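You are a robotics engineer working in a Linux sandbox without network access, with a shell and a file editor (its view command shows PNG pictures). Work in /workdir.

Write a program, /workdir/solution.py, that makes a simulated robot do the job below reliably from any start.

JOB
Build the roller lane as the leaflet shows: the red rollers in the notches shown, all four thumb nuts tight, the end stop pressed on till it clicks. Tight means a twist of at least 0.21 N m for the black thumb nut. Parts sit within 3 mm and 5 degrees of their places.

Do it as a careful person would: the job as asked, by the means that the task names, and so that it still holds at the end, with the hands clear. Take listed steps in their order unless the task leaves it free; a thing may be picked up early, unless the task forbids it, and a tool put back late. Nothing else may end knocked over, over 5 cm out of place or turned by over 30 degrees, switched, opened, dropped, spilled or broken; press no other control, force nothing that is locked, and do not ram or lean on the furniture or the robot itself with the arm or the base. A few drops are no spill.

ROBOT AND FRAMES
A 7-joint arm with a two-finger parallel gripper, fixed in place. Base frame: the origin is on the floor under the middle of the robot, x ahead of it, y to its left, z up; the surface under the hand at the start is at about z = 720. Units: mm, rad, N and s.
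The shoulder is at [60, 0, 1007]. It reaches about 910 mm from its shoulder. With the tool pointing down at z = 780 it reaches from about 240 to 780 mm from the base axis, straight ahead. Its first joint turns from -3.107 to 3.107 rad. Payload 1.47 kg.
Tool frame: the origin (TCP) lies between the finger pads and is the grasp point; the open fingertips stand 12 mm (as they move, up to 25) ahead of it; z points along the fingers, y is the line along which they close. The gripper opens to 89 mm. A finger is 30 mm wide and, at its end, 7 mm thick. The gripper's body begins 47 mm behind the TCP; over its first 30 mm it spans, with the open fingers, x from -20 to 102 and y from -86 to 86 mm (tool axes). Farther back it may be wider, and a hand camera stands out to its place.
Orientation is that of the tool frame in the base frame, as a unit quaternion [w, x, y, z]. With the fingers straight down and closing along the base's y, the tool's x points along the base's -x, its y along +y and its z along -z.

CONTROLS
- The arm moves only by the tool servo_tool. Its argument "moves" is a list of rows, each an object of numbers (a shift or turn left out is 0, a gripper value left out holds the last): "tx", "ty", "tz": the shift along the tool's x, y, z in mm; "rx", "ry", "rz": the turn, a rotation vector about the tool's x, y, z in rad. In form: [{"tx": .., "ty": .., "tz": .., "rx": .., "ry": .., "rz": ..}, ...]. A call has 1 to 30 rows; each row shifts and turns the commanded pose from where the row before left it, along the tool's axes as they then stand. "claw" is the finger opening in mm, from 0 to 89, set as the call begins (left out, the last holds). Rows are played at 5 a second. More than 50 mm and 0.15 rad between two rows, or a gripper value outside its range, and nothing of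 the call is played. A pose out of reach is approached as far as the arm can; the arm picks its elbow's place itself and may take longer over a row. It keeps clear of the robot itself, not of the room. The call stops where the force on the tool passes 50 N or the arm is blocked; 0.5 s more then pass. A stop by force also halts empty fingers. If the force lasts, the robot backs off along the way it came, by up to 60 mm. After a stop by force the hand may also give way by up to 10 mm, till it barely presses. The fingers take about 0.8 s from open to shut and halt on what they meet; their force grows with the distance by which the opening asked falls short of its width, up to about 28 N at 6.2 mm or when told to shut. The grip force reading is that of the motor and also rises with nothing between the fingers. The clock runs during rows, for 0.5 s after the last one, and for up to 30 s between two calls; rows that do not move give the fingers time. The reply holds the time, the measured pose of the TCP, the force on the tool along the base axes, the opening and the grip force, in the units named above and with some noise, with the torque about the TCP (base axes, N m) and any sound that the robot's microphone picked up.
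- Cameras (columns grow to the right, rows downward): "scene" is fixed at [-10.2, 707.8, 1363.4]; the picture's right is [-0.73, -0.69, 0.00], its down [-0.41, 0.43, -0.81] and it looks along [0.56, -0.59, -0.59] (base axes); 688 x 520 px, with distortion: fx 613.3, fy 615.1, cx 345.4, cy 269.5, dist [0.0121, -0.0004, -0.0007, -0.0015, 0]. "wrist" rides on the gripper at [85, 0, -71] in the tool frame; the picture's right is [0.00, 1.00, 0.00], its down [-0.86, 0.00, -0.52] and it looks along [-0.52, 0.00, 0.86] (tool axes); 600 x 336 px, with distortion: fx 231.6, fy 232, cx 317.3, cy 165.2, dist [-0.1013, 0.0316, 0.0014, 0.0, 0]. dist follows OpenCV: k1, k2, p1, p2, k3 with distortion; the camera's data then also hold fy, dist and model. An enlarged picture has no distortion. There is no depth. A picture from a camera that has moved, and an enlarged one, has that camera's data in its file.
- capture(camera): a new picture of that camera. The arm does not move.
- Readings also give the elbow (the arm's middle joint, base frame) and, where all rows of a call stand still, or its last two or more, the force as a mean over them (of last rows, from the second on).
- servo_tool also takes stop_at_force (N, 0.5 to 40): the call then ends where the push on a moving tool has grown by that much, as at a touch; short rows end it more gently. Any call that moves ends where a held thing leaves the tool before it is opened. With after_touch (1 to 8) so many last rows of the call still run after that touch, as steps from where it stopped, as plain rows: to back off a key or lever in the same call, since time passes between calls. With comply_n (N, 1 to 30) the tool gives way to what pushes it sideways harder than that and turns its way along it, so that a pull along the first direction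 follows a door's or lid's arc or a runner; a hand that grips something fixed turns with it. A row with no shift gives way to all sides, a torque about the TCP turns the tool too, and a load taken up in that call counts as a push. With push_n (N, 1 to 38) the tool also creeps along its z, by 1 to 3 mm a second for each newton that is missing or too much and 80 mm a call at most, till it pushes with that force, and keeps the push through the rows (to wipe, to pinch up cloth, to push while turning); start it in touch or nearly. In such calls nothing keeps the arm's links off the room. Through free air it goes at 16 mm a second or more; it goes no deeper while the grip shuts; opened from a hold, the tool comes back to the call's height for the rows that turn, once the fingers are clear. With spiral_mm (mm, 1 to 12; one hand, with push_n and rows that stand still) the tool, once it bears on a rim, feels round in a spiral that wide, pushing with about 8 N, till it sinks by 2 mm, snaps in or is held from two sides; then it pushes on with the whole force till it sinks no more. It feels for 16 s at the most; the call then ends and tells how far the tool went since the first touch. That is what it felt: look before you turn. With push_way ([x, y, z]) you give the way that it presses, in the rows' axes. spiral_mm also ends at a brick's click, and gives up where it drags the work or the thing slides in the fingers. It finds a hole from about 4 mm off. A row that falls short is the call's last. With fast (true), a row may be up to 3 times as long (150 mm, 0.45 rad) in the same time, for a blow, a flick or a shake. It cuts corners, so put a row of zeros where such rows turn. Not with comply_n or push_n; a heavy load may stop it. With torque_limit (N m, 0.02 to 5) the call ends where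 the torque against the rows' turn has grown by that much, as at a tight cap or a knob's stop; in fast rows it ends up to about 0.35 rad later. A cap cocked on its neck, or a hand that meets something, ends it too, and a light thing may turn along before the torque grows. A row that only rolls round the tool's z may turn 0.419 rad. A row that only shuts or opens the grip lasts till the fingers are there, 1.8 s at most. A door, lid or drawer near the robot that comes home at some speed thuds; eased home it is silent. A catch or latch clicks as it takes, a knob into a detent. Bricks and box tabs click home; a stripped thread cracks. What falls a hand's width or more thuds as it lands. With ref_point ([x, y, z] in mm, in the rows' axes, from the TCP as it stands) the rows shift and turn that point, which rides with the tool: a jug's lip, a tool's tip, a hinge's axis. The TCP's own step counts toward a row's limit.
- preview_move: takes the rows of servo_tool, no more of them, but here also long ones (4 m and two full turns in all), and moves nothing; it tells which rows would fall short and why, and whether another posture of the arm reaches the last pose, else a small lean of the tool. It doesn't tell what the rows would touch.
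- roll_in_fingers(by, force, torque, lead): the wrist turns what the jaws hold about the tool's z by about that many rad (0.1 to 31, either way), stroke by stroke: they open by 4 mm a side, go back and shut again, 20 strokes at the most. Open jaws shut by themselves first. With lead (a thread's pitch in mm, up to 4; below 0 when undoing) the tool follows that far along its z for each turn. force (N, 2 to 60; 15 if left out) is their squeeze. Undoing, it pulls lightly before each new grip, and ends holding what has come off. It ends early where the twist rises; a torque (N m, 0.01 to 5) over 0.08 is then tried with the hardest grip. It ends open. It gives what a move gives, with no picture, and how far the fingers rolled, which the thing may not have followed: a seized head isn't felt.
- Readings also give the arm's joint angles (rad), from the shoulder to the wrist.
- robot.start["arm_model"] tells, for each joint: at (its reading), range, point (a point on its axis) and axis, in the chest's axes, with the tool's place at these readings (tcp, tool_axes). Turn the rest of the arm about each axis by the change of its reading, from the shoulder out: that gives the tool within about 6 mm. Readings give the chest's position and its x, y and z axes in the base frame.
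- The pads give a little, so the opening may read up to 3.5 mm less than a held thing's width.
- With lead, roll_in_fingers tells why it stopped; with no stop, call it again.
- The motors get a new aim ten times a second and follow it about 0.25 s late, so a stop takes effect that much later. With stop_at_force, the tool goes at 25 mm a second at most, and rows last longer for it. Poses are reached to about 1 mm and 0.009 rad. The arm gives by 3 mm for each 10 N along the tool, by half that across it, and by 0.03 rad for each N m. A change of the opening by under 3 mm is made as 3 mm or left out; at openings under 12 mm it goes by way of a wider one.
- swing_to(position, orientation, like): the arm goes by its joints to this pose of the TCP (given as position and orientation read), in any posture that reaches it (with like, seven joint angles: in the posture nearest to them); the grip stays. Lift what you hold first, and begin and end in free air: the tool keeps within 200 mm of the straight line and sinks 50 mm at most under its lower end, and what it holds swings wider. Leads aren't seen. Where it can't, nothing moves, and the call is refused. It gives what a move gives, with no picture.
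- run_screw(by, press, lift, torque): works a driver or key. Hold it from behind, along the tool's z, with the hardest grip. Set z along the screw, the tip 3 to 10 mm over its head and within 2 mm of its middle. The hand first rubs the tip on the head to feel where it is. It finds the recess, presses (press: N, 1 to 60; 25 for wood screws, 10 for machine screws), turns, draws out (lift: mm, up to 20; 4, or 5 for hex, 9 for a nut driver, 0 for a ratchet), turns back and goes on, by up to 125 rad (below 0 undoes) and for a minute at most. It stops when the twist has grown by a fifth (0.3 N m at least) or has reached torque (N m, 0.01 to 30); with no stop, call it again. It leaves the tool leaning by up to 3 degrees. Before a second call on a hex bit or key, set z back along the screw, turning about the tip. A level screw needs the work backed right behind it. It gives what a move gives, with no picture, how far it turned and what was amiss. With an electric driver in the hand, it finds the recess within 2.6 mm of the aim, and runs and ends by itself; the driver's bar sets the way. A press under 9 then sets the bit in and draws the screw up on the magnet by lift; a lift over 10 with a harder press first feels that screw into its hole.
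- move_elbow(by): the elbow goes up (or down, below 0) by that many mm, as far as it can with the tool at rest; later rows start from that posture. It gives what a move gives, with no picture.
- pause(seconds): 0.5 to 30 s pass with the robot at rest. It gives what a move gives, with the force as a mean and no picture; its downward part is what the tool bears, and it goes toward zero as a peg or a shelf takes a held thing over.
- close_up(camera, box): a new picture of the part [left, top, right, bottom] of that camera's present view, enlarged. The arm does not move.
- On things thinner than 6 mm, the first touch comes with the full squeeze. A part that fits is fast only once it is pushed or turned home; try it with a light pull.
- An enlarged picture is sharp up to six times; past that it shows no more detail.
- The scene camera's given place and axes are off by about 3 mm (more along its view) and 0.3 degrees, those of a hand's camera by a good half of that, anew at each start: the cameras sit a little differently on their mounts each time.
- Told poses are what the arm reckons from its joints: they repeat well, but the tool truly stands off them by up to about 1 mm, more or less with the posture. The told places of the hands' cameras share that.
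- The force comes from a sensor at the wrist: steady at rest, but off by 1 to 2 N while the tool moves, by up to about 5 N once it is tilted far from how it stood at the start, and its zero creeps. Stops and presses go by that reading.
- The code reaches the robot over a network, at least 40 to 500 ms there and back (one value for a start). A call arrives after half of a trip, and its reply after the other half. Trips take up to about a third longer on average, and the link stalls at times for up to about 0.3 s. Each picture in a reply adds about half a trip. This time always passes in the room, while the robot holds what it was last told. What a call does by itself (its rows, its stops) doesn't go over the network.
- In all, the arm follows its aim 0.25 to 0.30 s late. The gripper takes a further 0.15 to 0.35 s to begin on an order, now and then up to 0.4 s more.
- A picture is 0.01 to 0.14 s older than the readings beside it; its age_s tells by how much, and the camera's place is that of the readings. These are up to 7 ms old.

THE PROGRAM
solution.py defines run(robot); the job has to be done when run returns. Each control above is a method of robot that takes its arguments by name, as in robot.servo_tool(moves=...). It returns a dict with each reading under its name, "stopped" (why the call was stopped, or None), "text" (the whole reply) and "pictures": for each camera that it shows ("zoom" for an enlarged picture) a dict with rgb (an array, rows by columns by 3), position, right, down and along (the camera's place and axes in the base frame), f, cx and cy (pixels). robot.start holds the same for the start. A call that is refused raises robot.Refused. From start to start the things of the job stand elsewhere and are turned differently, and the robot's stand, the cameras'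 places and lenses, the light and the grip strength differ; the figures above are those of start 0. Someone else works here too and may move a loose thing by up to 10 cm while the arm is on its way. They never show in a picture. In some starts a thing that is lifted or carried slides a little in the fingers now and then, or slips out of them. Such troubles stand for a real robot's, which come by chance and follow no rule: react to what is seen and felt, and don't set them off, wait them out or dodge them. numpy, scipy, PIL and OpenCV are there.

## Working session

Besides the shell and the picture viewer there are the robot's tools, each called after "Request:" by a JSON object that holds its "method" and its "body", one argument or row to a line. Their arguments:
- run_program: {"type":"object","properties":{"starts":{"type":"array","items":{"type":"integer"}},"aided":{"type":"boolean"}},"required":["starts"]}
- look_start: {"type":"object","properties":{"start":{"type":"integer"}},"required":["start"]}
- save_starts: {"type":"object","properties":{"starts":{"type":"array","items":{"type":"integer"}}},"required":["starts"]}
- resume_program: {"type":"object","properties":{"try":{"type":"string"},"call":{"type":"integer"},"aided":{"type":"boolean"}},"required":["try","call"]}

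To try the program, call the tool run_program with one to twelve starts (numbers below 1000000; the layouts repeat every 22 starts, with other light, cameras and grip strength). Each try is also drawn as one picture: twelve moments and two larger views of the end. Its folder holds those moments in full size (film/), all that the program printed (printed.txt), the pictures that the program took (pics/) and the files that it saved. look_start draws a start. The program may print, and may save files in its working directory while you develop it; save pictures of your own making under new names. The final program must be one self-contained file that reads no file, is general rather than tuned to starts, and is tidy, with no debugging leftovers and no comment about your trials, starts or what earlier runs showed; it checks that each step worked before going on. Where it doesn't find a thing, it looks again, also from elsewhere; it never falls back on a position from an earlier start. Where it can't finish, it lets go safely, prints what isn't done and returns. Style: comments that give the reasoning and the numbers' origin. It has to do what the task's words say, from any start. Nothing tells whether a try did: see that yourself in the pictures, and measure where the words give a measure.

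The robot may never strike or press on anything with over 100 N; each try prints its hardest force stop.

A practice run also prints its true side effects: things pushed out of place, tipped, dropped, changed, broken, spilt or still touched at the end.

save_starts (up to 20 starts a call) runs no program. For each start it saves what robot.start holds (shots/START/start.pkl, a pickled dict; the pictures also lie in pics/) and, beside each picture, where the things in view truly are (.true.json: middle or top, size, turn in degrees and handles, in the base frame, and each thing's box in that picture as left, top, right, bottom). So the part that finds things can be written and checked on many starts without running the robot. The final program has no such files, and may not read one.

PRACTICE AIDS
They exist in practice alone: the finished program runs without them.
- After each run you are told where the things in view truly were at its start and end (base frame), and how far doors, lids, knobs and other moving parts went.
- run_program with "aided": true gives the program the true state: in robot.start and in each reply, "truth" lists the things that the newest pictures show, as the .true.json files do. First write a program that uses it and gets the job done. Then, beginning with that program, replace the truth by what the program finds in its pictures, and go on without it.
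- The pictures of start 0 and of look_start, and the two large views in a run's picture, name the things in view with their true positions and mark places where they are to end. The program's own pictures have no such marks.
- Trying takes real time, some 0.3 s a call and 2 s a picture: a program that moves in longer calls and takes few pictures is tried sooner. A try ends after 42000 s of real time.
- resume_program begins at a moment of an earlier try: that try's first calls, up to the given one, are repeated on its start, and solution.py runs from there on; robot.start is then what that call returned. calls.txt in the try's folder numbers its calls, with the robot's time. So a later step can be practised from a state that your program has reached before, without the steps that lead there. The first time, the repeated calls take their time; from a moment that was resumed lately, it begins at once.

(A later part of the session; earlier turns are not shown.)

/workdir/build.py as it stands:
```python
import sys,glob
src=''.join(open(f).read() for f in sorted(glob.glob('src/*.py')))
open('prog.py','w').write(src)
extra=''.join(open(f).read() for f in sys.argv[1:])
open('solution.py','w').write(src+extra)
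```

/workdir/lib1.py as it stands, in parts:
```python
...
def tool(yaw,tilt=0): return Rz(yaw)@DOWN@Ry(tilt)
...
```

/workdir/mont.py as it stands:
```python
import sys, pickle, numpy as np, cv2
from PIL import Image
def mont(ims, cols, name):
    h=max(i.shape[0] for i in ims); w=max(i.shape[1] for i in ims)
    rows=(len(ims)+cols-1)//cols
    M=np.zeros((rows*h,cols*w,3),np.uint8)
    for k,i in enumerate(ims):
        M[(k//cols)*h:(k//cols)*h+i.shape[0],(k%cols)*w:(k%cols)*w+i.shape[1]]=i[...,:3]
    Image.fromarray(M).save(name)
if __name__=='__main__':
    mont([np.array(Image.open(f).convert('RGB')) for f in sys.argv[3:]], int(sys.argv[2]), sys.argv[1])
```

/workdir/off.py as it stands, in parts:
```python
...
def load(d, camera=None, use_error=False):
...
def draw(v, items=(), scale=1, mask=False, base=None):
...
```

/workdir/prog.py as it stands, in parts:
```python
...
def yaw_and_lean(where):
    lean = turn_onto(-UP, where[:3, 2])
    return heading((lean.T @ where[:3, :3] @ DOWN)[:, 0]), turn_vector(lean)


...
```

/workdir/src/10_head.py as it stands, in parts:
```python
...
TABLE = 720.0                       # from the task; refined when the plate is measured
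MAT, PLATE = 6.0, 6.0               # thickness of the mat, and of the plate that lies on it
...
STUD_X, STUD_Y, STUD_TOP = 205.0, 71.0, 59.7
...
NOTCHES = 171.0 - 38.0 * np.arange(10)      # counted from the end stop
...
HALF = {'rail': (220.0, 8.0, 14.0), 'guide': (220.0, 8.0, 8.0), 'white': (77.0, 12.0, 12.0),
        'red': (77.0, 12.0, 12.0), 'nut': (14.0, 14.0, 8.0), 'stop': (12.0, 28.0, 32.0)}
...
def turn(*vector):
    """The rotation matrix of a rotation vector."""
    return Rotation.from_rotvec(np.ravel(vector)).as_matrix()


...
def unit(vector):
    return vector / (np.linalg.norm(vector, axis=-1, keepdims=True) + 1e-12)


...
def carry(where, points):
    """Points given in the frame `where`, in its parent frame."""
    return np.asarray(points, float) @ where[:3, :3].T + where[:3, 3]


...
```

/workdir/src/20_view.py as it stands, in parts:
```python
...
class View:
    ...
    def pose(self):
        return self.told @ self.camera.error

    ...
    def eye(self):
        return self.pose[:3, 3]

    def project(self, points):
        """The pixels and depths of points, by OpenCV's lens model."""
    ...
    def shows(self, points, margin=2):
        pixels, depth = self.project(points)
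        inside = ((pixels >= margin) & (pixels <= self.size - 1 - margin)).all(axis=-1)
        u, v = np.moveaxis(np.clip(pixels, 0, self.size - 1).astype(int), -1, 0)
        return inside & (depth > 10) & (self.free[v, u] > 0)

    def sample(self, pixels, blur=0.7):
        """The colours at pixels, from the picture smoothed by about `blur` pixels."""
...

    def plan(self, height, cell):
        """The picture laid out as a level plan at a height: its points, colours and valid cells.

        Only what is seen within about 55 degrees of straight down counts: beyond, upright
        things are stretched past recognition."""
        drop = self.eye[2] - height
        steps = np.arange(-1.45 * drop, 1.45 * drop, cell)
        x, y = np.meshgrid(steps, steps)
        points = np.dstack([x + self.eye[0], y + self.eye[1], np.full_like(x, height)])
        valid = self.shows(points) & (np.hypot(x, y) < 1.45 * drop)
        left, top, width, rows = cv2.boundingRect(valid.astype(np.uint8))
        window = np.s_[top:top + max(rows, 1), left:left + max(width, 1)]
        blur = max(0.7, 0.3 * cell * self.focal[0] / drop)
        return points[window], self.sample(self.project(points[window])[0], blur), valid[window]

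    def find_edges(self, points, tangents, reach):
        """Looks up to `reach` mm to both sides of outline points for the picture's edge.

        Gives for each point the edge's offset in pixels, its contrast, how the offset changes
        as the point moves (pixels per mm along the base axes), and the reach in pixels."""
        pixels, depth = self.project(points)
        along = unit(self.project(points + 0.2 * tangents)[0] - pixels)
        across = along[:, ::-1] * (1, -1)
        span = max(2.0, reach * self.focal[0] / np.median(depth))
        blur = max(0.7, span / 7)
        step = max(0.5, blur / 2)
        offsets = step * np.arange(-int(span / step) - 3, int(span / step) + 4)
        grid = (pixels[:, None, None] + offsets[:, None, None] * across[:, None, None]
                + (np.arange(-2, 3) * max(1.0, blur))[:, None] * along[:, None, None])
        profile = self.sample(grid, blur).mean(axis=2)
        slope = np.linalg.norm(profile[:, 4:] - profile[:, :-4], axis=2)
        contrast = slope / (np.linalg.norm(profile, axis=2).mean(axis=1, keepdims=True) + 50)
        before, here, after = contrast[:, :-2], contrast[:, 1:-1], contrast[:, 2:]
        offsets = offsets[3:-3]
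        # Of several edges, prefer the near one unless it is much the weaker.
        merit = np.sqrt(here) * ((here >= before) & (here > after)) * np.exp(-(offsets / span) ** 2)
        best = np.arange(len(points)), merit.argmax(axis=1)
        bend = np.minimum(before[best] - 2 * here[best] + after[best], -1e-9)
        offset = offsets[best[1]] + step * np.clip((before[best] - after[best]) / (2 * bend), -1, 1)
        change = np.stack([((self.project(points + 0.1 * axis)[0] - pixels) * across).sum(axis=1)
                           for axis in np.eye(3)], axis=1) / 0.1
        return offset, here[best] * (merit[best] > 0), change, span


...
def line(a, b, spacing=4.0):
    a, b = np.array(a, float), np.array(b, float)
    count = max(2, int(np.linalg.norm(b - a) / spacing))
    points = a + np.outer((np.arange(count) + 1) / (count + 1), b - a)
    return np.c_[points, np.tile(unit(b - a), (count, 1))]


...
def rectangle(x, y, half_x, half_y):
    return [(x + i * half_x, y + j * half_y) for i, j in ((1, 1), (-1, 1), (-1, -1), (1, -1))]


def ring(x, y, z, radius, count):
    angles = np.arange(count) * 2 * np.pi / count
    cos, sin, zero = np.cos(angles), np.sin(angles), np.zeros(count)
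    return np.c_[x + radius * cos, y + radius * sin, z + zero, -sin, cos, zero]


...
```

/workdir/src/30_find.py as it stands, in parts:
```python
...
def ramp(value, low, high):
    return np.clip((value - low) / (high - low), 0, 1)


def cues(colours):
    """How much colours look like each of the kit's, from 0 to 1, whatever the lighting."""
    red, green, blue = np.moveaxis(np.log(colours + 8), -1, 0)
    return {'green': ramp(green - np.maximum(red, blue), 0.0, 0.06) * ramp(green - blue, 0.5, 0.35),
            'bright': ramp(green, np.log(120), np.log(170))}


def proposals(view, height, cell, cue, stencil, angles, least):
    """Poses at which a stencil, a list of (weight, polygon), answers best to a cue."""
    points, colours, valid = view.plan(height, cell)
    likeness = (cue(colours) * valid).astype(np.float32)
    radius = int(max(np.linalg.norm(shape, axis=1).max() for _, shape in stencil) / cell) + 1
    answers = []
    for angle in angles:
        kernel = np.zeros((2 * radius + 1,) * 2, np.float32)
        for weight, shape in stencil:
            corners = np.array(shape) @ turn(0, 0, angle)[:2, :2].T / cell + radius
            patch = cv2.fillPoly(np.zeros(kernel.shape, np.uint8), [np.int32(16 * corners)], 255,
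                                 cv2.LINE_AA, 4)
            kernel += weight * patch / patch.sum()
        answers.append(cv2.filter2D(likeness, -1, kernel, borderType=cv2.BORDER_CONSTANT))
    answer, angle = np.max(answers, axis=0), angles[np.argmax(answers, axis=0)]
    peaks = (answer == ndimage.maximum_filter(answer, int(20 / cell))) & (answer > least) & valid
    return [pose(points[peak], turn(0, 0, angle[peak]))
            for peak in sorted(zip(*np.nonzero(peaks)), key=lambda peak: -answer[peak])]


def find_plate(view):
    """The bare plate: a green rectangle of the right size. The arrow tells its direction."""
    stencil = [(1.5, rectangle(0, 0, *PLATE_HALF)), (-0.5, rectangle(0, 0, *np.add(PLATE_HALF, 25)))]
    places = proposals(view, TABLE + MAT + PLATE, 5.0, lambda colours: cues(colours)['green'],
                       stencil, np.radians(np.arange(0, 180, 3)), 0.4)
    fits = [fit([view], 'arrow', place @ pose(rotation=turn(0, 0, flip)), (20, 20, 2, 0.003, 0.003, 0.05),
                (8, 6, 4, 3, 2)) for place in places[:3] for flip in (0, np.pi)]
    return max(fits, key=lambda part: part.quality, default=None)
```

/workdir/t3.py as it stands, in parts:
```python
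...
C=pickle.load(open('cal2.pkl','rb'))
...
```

```bash
cd /workdir && python3 - <<'EOF'
p='src/30_find.py'; s=open(p).read()
a=s.index('def cues(colours):'); b=s.index('def proposals')
s=s[:a]+'''def likeness(kind, colours):
    """How much colours look like a thing's, from 0 to 1, whatever the lighting.

    The bounds lie well outside the spread of the log ratios measured on each thing."""
    red, green, blue = np.moveaxis(np.log(np.maximum(colours, 0) + 8), -1, 0)
    reddish, yellowish = red - green, green - blue
    grey = ramp(np.abs(reddish), 0.14, 0.08) * ramp(np.abs(yellowish), 0.16, 0.1)
    if kind == 'plate':
        return ramp(np.minimum(-reddish, yellowish), -0.01, 0.04) * ramp(yellowish, 0.5, 0.35)
    if kind == 'red':
        return ramp(reddish, 0.4, 0.7) * ramp(yellowish, 0.45, 0.25)
    if kind == 'stop':
        return ramp(reddish, 0.35, 0.55) * ramp(yellowish, 0.35, 0.55)
    if kind == 'guide':
        return ramp(yellowish, 0.35, 0.65) * ramp(reddish, 0.5, 0.35)
    if kind == 'nut':
        return grey * ramp(green, np.log(150), np.log(50))
    bright = grey * ramp(green, np.log(90), np.log(260))
    if kind == 'white':     # a little warmer than the table, which is as bright
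        return grey * ramp(green, np.log(100), np.log(140)) * ramp(red - blue, -0.03, 0.03) / 2 + bright / 2
    return bright


'''+s[b:]
s=s.replace("def proposals(view, height, cell, cue, stencil, angles, least):","def proposals(view, kind, height, cell, stencil, angles, least):")
s=s.replace("    likeness = (cue(colours) * valid).astype(np.float32)\n","""    # What does not show takes the nearest cell's value, so that it makes no edges of its own.
    nearest = ndimage.distance_transform_edt(~valid, return_distances=False, return_indices=True)
    cue = likeness(kind, colours)[tuple(nearest)].astype(np.float32)
""")
s=s.replace("cv2.filter2D(likeness, -1, kernel, borderType=cv2.BORDER_CONSTANT)","cv2.filter2D(cue, -1, kernel, borderType=cv2.BORDER_REPLICATE)")
s=s.replace("proposals(view, TABLE + MAT + PLATE, 5.0, lambda colours: cues(colours)['green'],\n                       stencil,","proposals(view, 'plate', TABLE + MAT + PLATE, 5.0, stencil,\n                      ")
s+='''

def disc(radius):
    return ring(0, 0, 0, radius, 16)[:, :2]


# For each kind: the plan's height over the mat, its cell, the stencil, the step between its
# angles in degrees, and the least answer.
SEARCH = {
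    'white': (12, 3.0, [(1, rectangle(0, 0, 56, 7)), (-0.35, rectangle(0, 15, 56, 3)), (-0.35, rectangle(0, -15, 56, 3)),
                        (-0.15, rectangle(68, 0, 6, 8)), (-0.15, rectangle(-68, 0, 6, 8))], 6, 0.12),
    'guide': (16, 4.0, [(1, rectangle(0, 0, 218, 6)), (-0.5, rectangle(232, 0, 8, 6)), (-0.5, rectangle(-232, 0, 8, 6))], 1.5, 0.6),
    'rail': (28, 3.0, [(1 / 9, rectangle(x, 0, 12, 7)) for x in NOTCHES[1:] + 19]
             + [(-0.05, rectangle(x, 0, 3, 7)) for x in NOTCHES]
             + [(-0.25, disc(3) + (x, 0)) for x in (-STUD_X, STUD_X)], 1.5, 0.15),
    'nut': (14, 2.5, [(1.9, disc(13)), (-1.9, disc(21))], 180, 0.1),
    'stop': (24, 4.0, [(1.5, disc(16)), (-0.5, disc(50))], 180, 0.5)}
SEARCH['red'] = SEARCH['white'][:4] + (0.5,)
'''
open(p,'w').write(s)
EOF
python3 build.py && cat > t4.py <<'EOF'
from off import *
from t3 import truth,C
import time
ims=[]
for s,i in ((1,1),(5,4),(5,5),(3,3),(3,4),(7,1),(2,3),(5,6)):
    V,cam=load(f'runs/009_start{s}'); cam.error=C[s][1]
    v=V[i]; items=[]
    for k,(h,cell,st,step,least) in SEARCH.items():
        t=time.time()
        P=proposals(v,k,726+h,cell,st,np.radians(np.arange(0,180,step)),least)
        print(k,len(P),'%.2f'%(time.time()-t),end='; ')
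        for p in P: p[2,3]=726+HALF[k][2]; items.append((k,p))
    print()
    ims.append(draw(v,items,1.5))
mont(ims,2,'v/a.png')
EOF
python3 t4.py
```

```text
white 83 0.13; guide 0 0.32; rail 233 0.53; nut 59 0.02; stop 0 0.01; red 1 0.10; 
white 180 0.11; guide 1 0.34; rail 259 0.58; nut 116 0.03; stop 1 0.01; red 1 0.11; 
white 140 0.11; guide 2 0.34; rail 271 0.55; nut 123 0.03; stop 0 0.01; red 3 0.11; 
white 178 0.11; guide 6 0.31; rail 259 0.55; nut 69 0.03; stop 3 0.01; red 1 0.12; 
white 151 0.12; guide 1 0.32; rail 253 0.55; nut 107 0.03; stop 2 0.01; red 1 0.11; 
white 98 0.11; guide 0 0.30; rail 226 0.53; nut 40 0.03; stop 0 0.01; red 1 0.10; 
white 144 0.11; guide 5 0.32; rail 234 0.54; nut 71 0.03; stop 7 0.01; red 1 0.12; 
white 131 0.11; guide 0 0.31; rail 256 0.52; nut 86 0.03; stop 0 0.01; red 1 0.10; 
```

View /workdir/v/a.png

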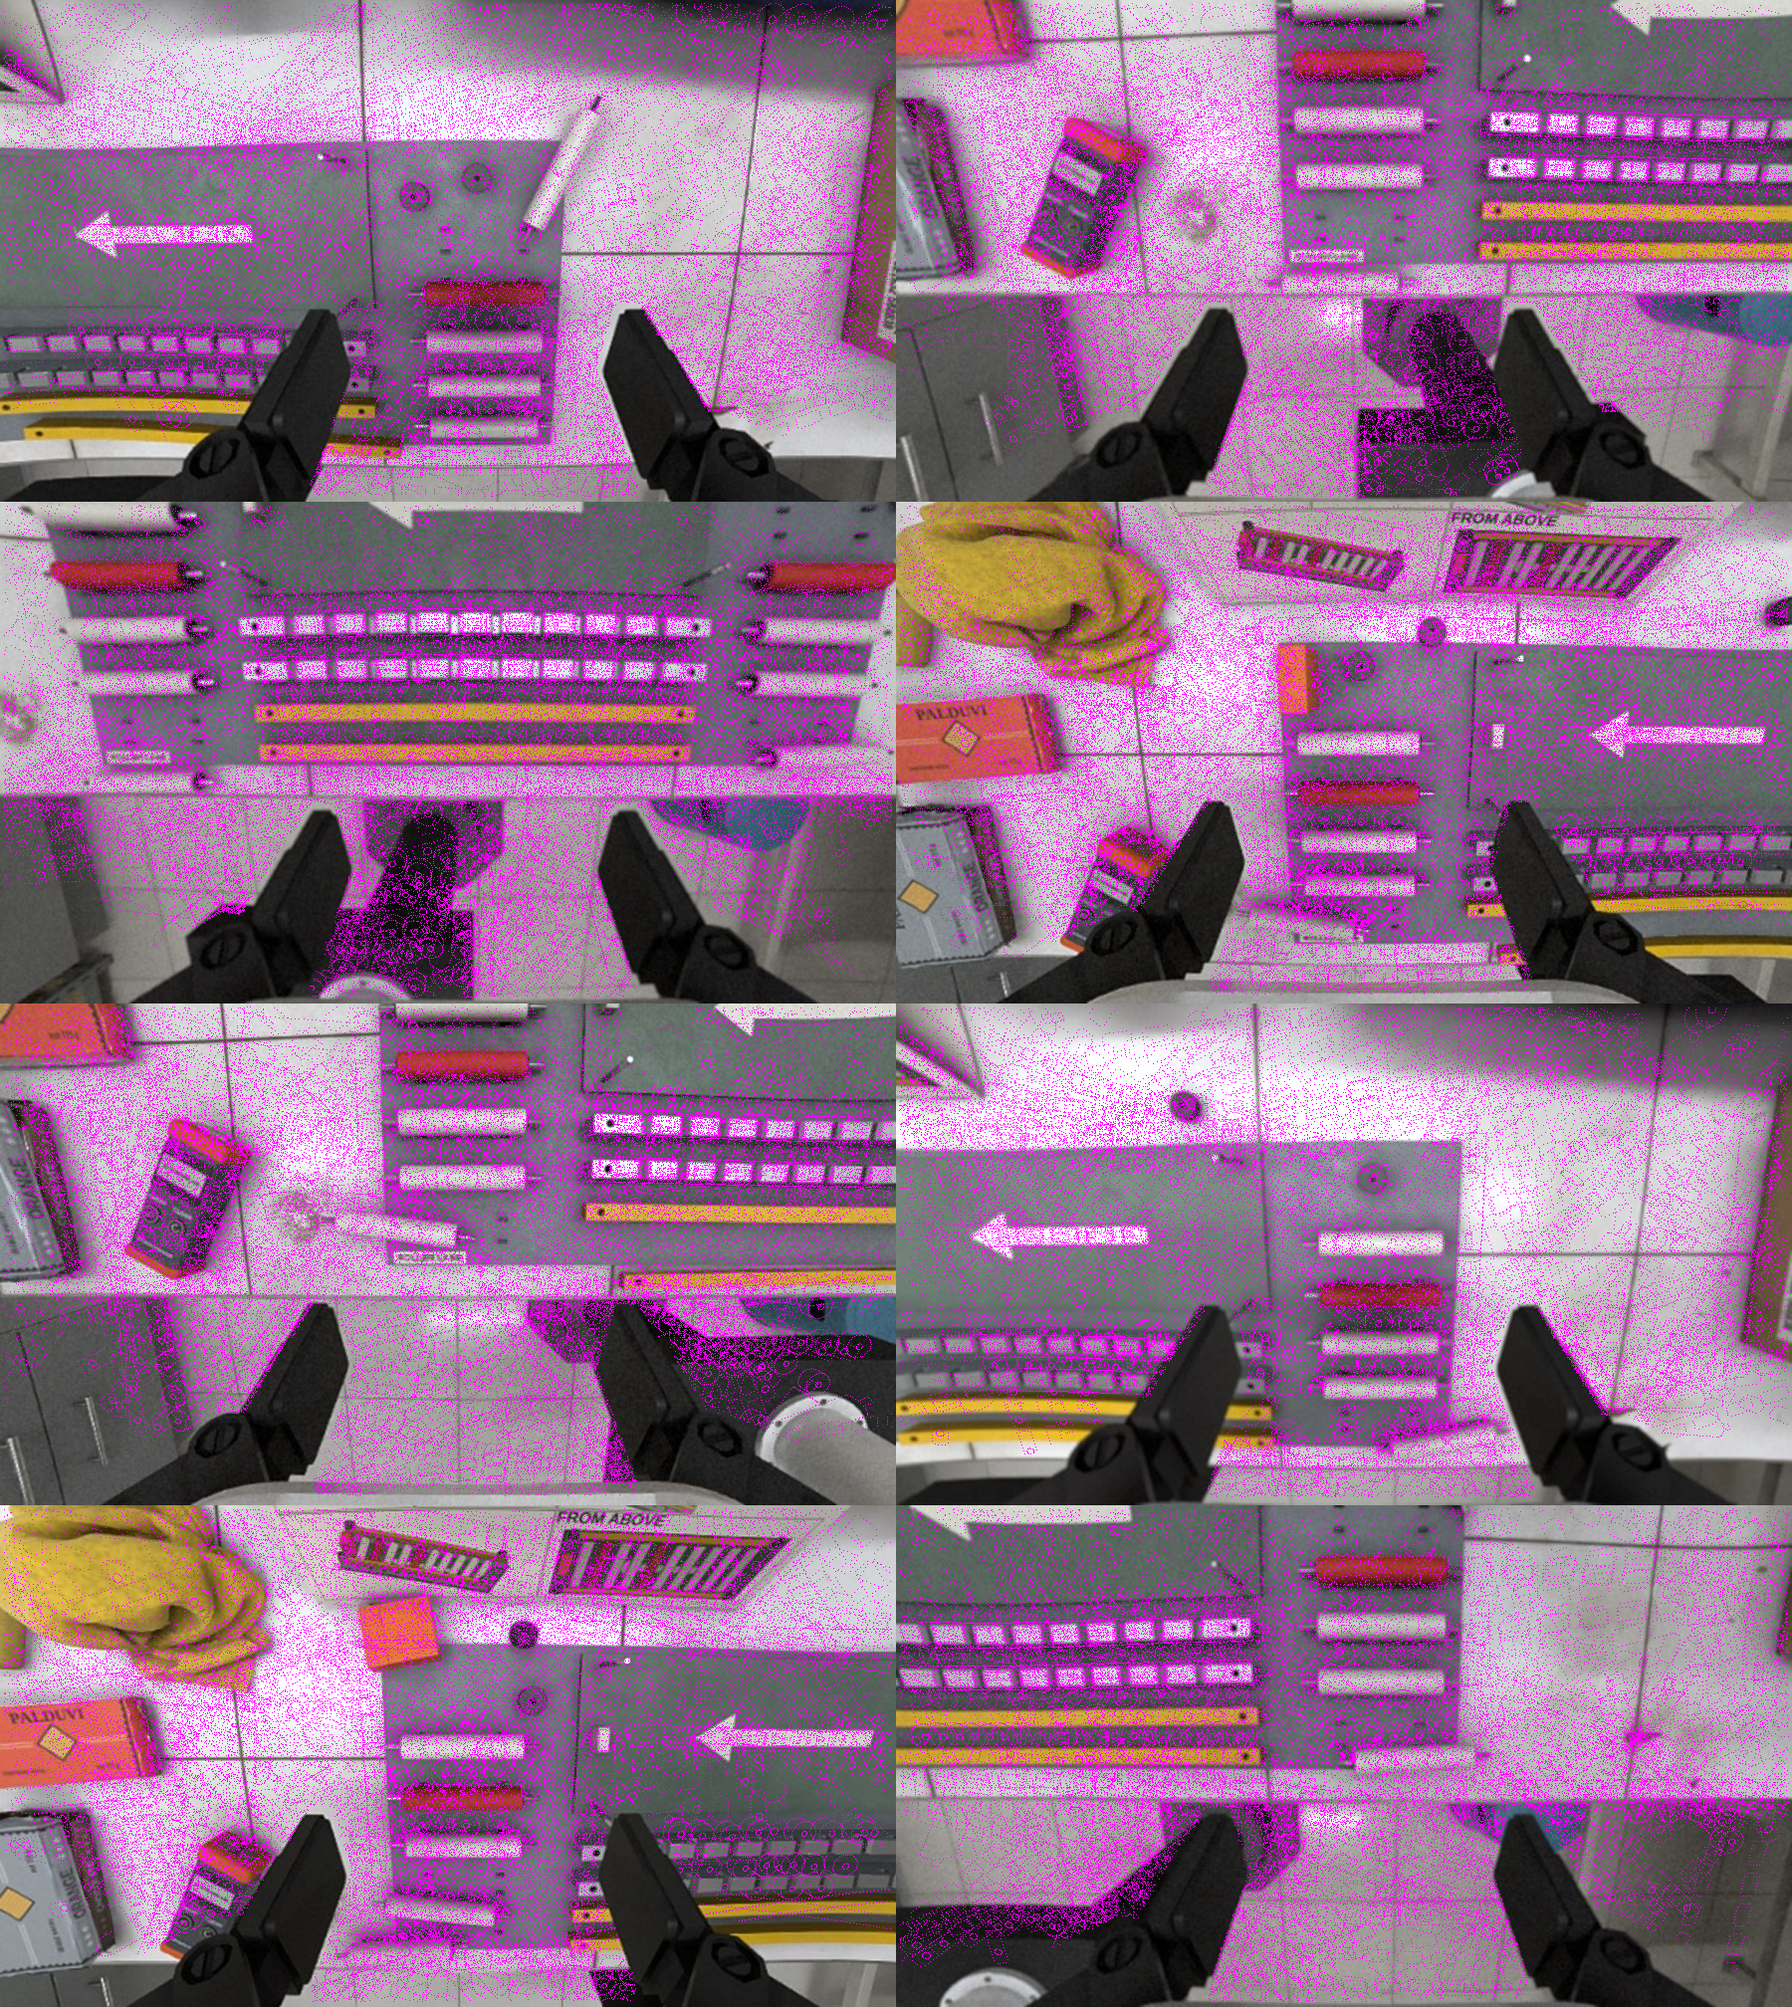

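```bash
cd /workdir && python3 - <<'EOF'
p='src/20_view.py'; s=open(p).read()
a=s.index('    def plan(self'); b=s.index('    def find_edges')
s=s[:a]+s[b:]
open(p,'w').write(s)
EOF
cat > src/30_find.py <<'EOF'


# ---------------------------------------------------------------------------------------------
# Finding things: colour on a level plan proposes places, and the outline's fit confirms them
# ---------------------------------------------------------------------------------------------
def ramp(value, low, high):
    return np.clip((value - low) / (high - low), 0, 1)


def likeness(kind, colours):
    """How much colours look like a thing's, from 0 to 1, whatever the lighting.

    The bounds lie well outside the spread of the log ratios measured on each thing."""
    red, green, blue = np.moveaxis(np.log(np.maximum(colours, 0) + 8), -1, 0)
    reddish, yellowish = red - green, green - blue
    if kind == 'plate':
        return ramp(np.minimum(-reddish, yellowish), -0.01, 0.04) * ramp(yellowish, 0.5, 0.35)
    if kind == 'red':
        return ramp(reddish, 0.4, 0.7) * ramp(yellowish, 0.45, 0.25)
    if kind == 'stop':
        return ramp(reddish, 0.35, 0.55) * ramp(yellowish, 0.3, 0.5)
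    if kind == 'guide':
        return ramp(yellowish, 0.35, 0.65) * ramp(reddish, 0.5, 0.35)
    grey = ramp(np.abs(reddish), 0.3, 0.15) * ramp(np.abs(yellowish), 0.3, 0.15)
    if kind == 'nut':
        return grey * ramp(green, np.log(170), np.log(30))
    bright = grey * ramp(green, np.log(40), np.log(280))
    if kind == 'white':     # a little warmer than the table, which is as bright
        return bright * (0.8 + 0.2 * ramp(red - blue, -0.04, 0.04))
    return bright


def plan(views, area, height, cell):
    """The views laid out as one level plan: its points and colours, NaN where nothing shows.

    Each cell comes from the view that sees it most steeply. Past 55 degrees from straight
    down, upright things are stretched beyond recognition."""
    x, y = np.meshgrid(*(np.arange(low, high, cell) for low, high in area))
    points = np.dstack([x, y, np.full_like(x, height)])
    colours, steepest = np.full(points.shape, np.nan), np.full(x.shape, np.cos(np.radians(55)))
    for view in views:
        steep = unit(view.eye - points)[..., 2]
        take = view.shows(points) & (steep > steepest)
        blur = max(0.7, 0.3 * cell * view.focal[0] / (view.eye[2] - height))
        colours[take] = view.sample(view.project(points)[0], blur)[take]
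        steepest[take] = steep[take]
    return points, colours


def across_rectangle(inner, outer, along, ends):
    """Pairs of points, one inside and one outside, across the sides and ends of a rectangle."""
    return ([((x, side * inner[1]), (x, side * outer[1])) for x in along for side in (1, -1)]
            + [((side * inner[0], y), (side * outer[0], y)) for y in ends for side in (1, -1)])


def across_circle(x, inner, outer):
    return list(zip(ring(x, 0, 0, inner, 12)[:, :2], ring(x, 0, 0, outer, 12)[:, :2]))


ROLLER_PAIRS = across_rectangle((52, 2), (66, 14), np.linspace(-48, 48, 7), (-6, 0, 6))
BAR_PAIRS = across_rectangle((215, 2), (228, 14), NOTCHES[1:] + 19, (-3, 0, 3)) + [
    ((side * x, 0), (side * STUD_X, 0)) for side in (1, -1) for x in (190, 196, 214)]
# For each kind: the height of its widest part over the table, the plan's cell, the step between
# angles in degrees, the contrast that counts in full, and the pairs of points.
STENCILS = {
    'plate': (12, 6.0, 4, 0.5, across_rectangle((208, 66), (240, 97), np.linspace(-180, 180, 9), (-50, -30, 30, 50))),
    'white': (17, 3.0, 6, 0.08, ROLLER_PAIRS),
    'red': (17, 3.0, 6, 0.5, ROLLER_PAIRS),
    'guide': (21, 3.0, 1.2, 0.5, BAR_PAIRS),
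    'rail': (34, 3.0, 1.2, 0.08, BAR_PAIRS + [((x + side * 14, 0), (x, 0)) for x in NOTCHES for side in (1, -1)]),
    'nut': (16, 2.0, 180, 0.15, across_circle(0, 9, 22) + across_circle(0, 5, 26)),
    'stop': (30, 4.0, 180, 0.5, across_circle(0, 9, 60))}


def proposals(views, area, kind, least=0.55):
    """The poses at which most of a kind's pairs have its colour on the inside, best first."""
    height, cell, step, full, pairs = STENCILS[kind]
    points, colours = plan(views, area, TABLE + height, cell)
    border = int(np.abs(pairs).max() * 1.1 / cell) + 2
    cue = np.pad(likeness(kind, colours).astype(np.float32) / full, border, constant_values=np.nan)
    rows, columns = points.shape[:2]
    angles, answers = np.radians(np.arange(0, 180, step)), []
    for angle in angles:
        answer = np.zeros((rows, columns), np.float32)
        for pair in np.rint(np.array(pairs) @ turn(0, 0, angle)[:2, :2].T / cell).astype(int) + border:
            inner, outer = (cue[v:v + rows, u:u + columns] for u, v in pair)
            answer += np.fmin(np.fmax(inner - outer, 0), 1)     # what does not show counts as 0
        answers.append(answer / len(pairs))
    answer, angle = np.max(answers, axis=0), angles[np.argmax(answers, axis=0)]
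    smooth = answer + ndimage.gaussian_filter(answer, 1.5)      # puts a plateau's peak in its middle
    peaks = (smooth == ndimage.maximum_filter(smooth, int(22 / cell) | 1)) & (answer > least)
    return [(pose(points[peak], turn(0, 0, angle[peak])), answer[peak])
            for peak in sorted(zip(*np.nonzero(peaks)), key=lambda peak: -smooth[peak])]
EOF
python3 build.py && cat > t4.py <<'EOF'
from off import *
from t3 import truth,C
import time
ims=[]
for s in range(12):
    V,cam=load(f'runs/009_start{s}'); cam.error=C[s][1]
    S=[v for v in V[1:7] if v.tool[2,3]>900 and 'dist' in v.entry['pic'] and abs(yaw_and_lean(v.tool)[1][1]+.35)<.1]
    c=C[s][0][:3,3]; area=((c[0]-340,c[0]+170),(c[1]-600,c[1]+600))
    pts,col=plan(S,area,738,1.5); im=np.nan_to_num(col).clip(0,255).astype(np.uint8).transpose(1,0,2)[::-1,::-1].copy()
    print(s,len(S),end=' ')
    for k in ('white','red','guide','rail','nut','stop'):
        t=time.time(); P=proposals(S,area,k)
        n={'white':8,'nut':4,'stop':1}.get(k,2)
        print(k,len(P),np.array([a for _,a in P][max(0,n-2):n+2]),'%.1f'%(time.time()-t),end='; ')
        for i,(p,a) in enumerate(P[:n+3]):
            e=carry(p,[(-HALF[k][0],0,0),(HALF[k][0],0,0)]); uv=[(int((area[1][1]-y)/1.5),int((area[0][1]-x)/1.5)) for x,y,_ in e]
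            cv2.line(im,*uv,(0,0,255) if i<n else (255,0,255),1)
    print()
    ims.append(im.transpose(1,0,2) if 0 else im)
mont(ims,2,'v/a.png')
EOF
sed -i 's/\.transpose(1,0,2)\[::-1,::-1\]/.transpose(1,0,2)[::-1,::-1]/' t4.py; python3 t4.py
```

```text
0 6 white 284 [1.   1.   1.   0.99] 0.1; red 2 [1. 1.] 0.1; guide 11 [0.8  0.8  0.67 0.67] 0.6; rail 58 [0.99 0.95 0.84 0.85] 0.9; nut 119 [0.98 0.98 0.97 0.89] 0.2; stop 4 [1.   0.61 0.55] 0.0; 
1 5 white 267 [1. 1. 1. 1.] 0.1; red 3 [1.   0.97 0.59] 0.1; guide 11 [0.8  0.77 0.68 0.68] 0.6; rail 52 [1.   0.98 0.86 0.84] 0.8; nut 131 [0.99 0.94 0.95 0.95] 0.2; stop 3 [1.   0.6  0.58] 0.0; 
2 6 white 271 [1. 1. 1. 1.] 0.1; red 2 [1. 1.] 0.1; guide 10 [0.87 0.84 0.7  0.69] 0.6; rail 59 [0.97 0.99 0.83 0.82] 0.9; nut 136 [0.99 0.99 0.93 0.87] 0.2; stop 4 [1.   0.65 0.58] 0.1; 
3 5 white 254 [1.   1.   0.99 0.98] 0.1; red 2 [1. 1.] 0.1; guide 11 [0.8  0.79 0.7  0.67] 0.6; rail 50 [1.   1.   0.87 0.84] 0.8; nut 112 [0.99 0.99 1.   0.96] 0.2; stop 3 [1.   0.59 0.57] 0.0; 
4 6 white 285 [1. 1. 1. 1.] 0.1; red 2 [1. 1.] 0.1; guide 10 [0.8  0.8  0.68 0.67] 0.6; rail 61 [0.99 0.95 0.86 0.84] 0.8; nut 129 [1.   0.99 0.97 0.95] 0.2; stop 3 [1.   0.58 0.58] 0.1; 
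5 6 white 283 [1. 1. 1. 1.] 0.1; red 2 [1. 1.] 0.1; guide 9 [0.8  0.8  0.69 0.68] 0.6; rail 53 [1.   0.99 0.82 0.85] 0.8; nut 126 [0.99 0.98 0.99 0.98] 0.2; stop 3 [1.   0.66 0.58] 0.0; 
6 6 white 273 [0.98 1.   1.   0.99] 0.1; red 2 [1. 1.] 0.1; guide 9 [0.84 0.8  0.68 0.68] 0.5; rail 60 [0.96 0.91 0.83 0.84] 0.8; nut 126 [0.98 1.   0.94 0.9 ] 0.2; stop 4 [1.   0.7  0.58] 0.0; 
7 5 white 227 [1.   0.99 1.   0.97] 0.1; red 2 [1. 1.] 0.1; guide 8 [0.8  0.8  0.67 0.67] 0.6; rail 46 [1.   1.   0.84 0.84] 0.8; nut 119 [1.   0.96 1.   0.95] 0.2; stop 3 [1.   0.68 0.58] 0.0; 
8 5 white 258 [1.   1.   1.   0.99] 0.1; red 2 [1. 1.] 0.1; guide 8 [0.79 0.8  0.66 0.67] 0.6; rail 43 [1.   1.   0.86 0.85] 0.8; nut 125 [1.   1.   0.91 0.94] 0.1; stop 2 [1.   0.58] 0.0; 
9 6 white 332 [1.   1.   1.   0.99] 0.1; red 2 [1. 1.] 0.1; guide 11 [0.81 0.8  0.68 0.68] 0.6; rail 65 [0.94 0.89 0.79 0.78] 0.8; nut 127 [0.99 0.96 0.94 0.94] 0.2; stop 3 [1.   0.58 0.58] 0.0; 
10 5 white 277 [1.   1.   1.   0.99] 0.1; red 2 [1. 1.] 0.1; guide 9 [0.8  0.8  0.68 0.68] 0.6; rail 44 [1.   0.98 0.83 0.83] 0.8; nut 136 [1.   1.   1.   0.91] 0.1; stop 2 [1.   0.56] 0.0; 
11 6 white 282 [1. 1. 1. 1.] 0.1; red 2 [1. 1.] 0.1; guide 9 [0.8  0.8  0.68 0.67] 0.6; rail 62 [0.98 0.96 0.83 0.82] 0.8; nut 125 [0.97 0.98 0.99 0.97] 0.2; stop 3 [1.   0.59 0.58] 0.1; 
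```

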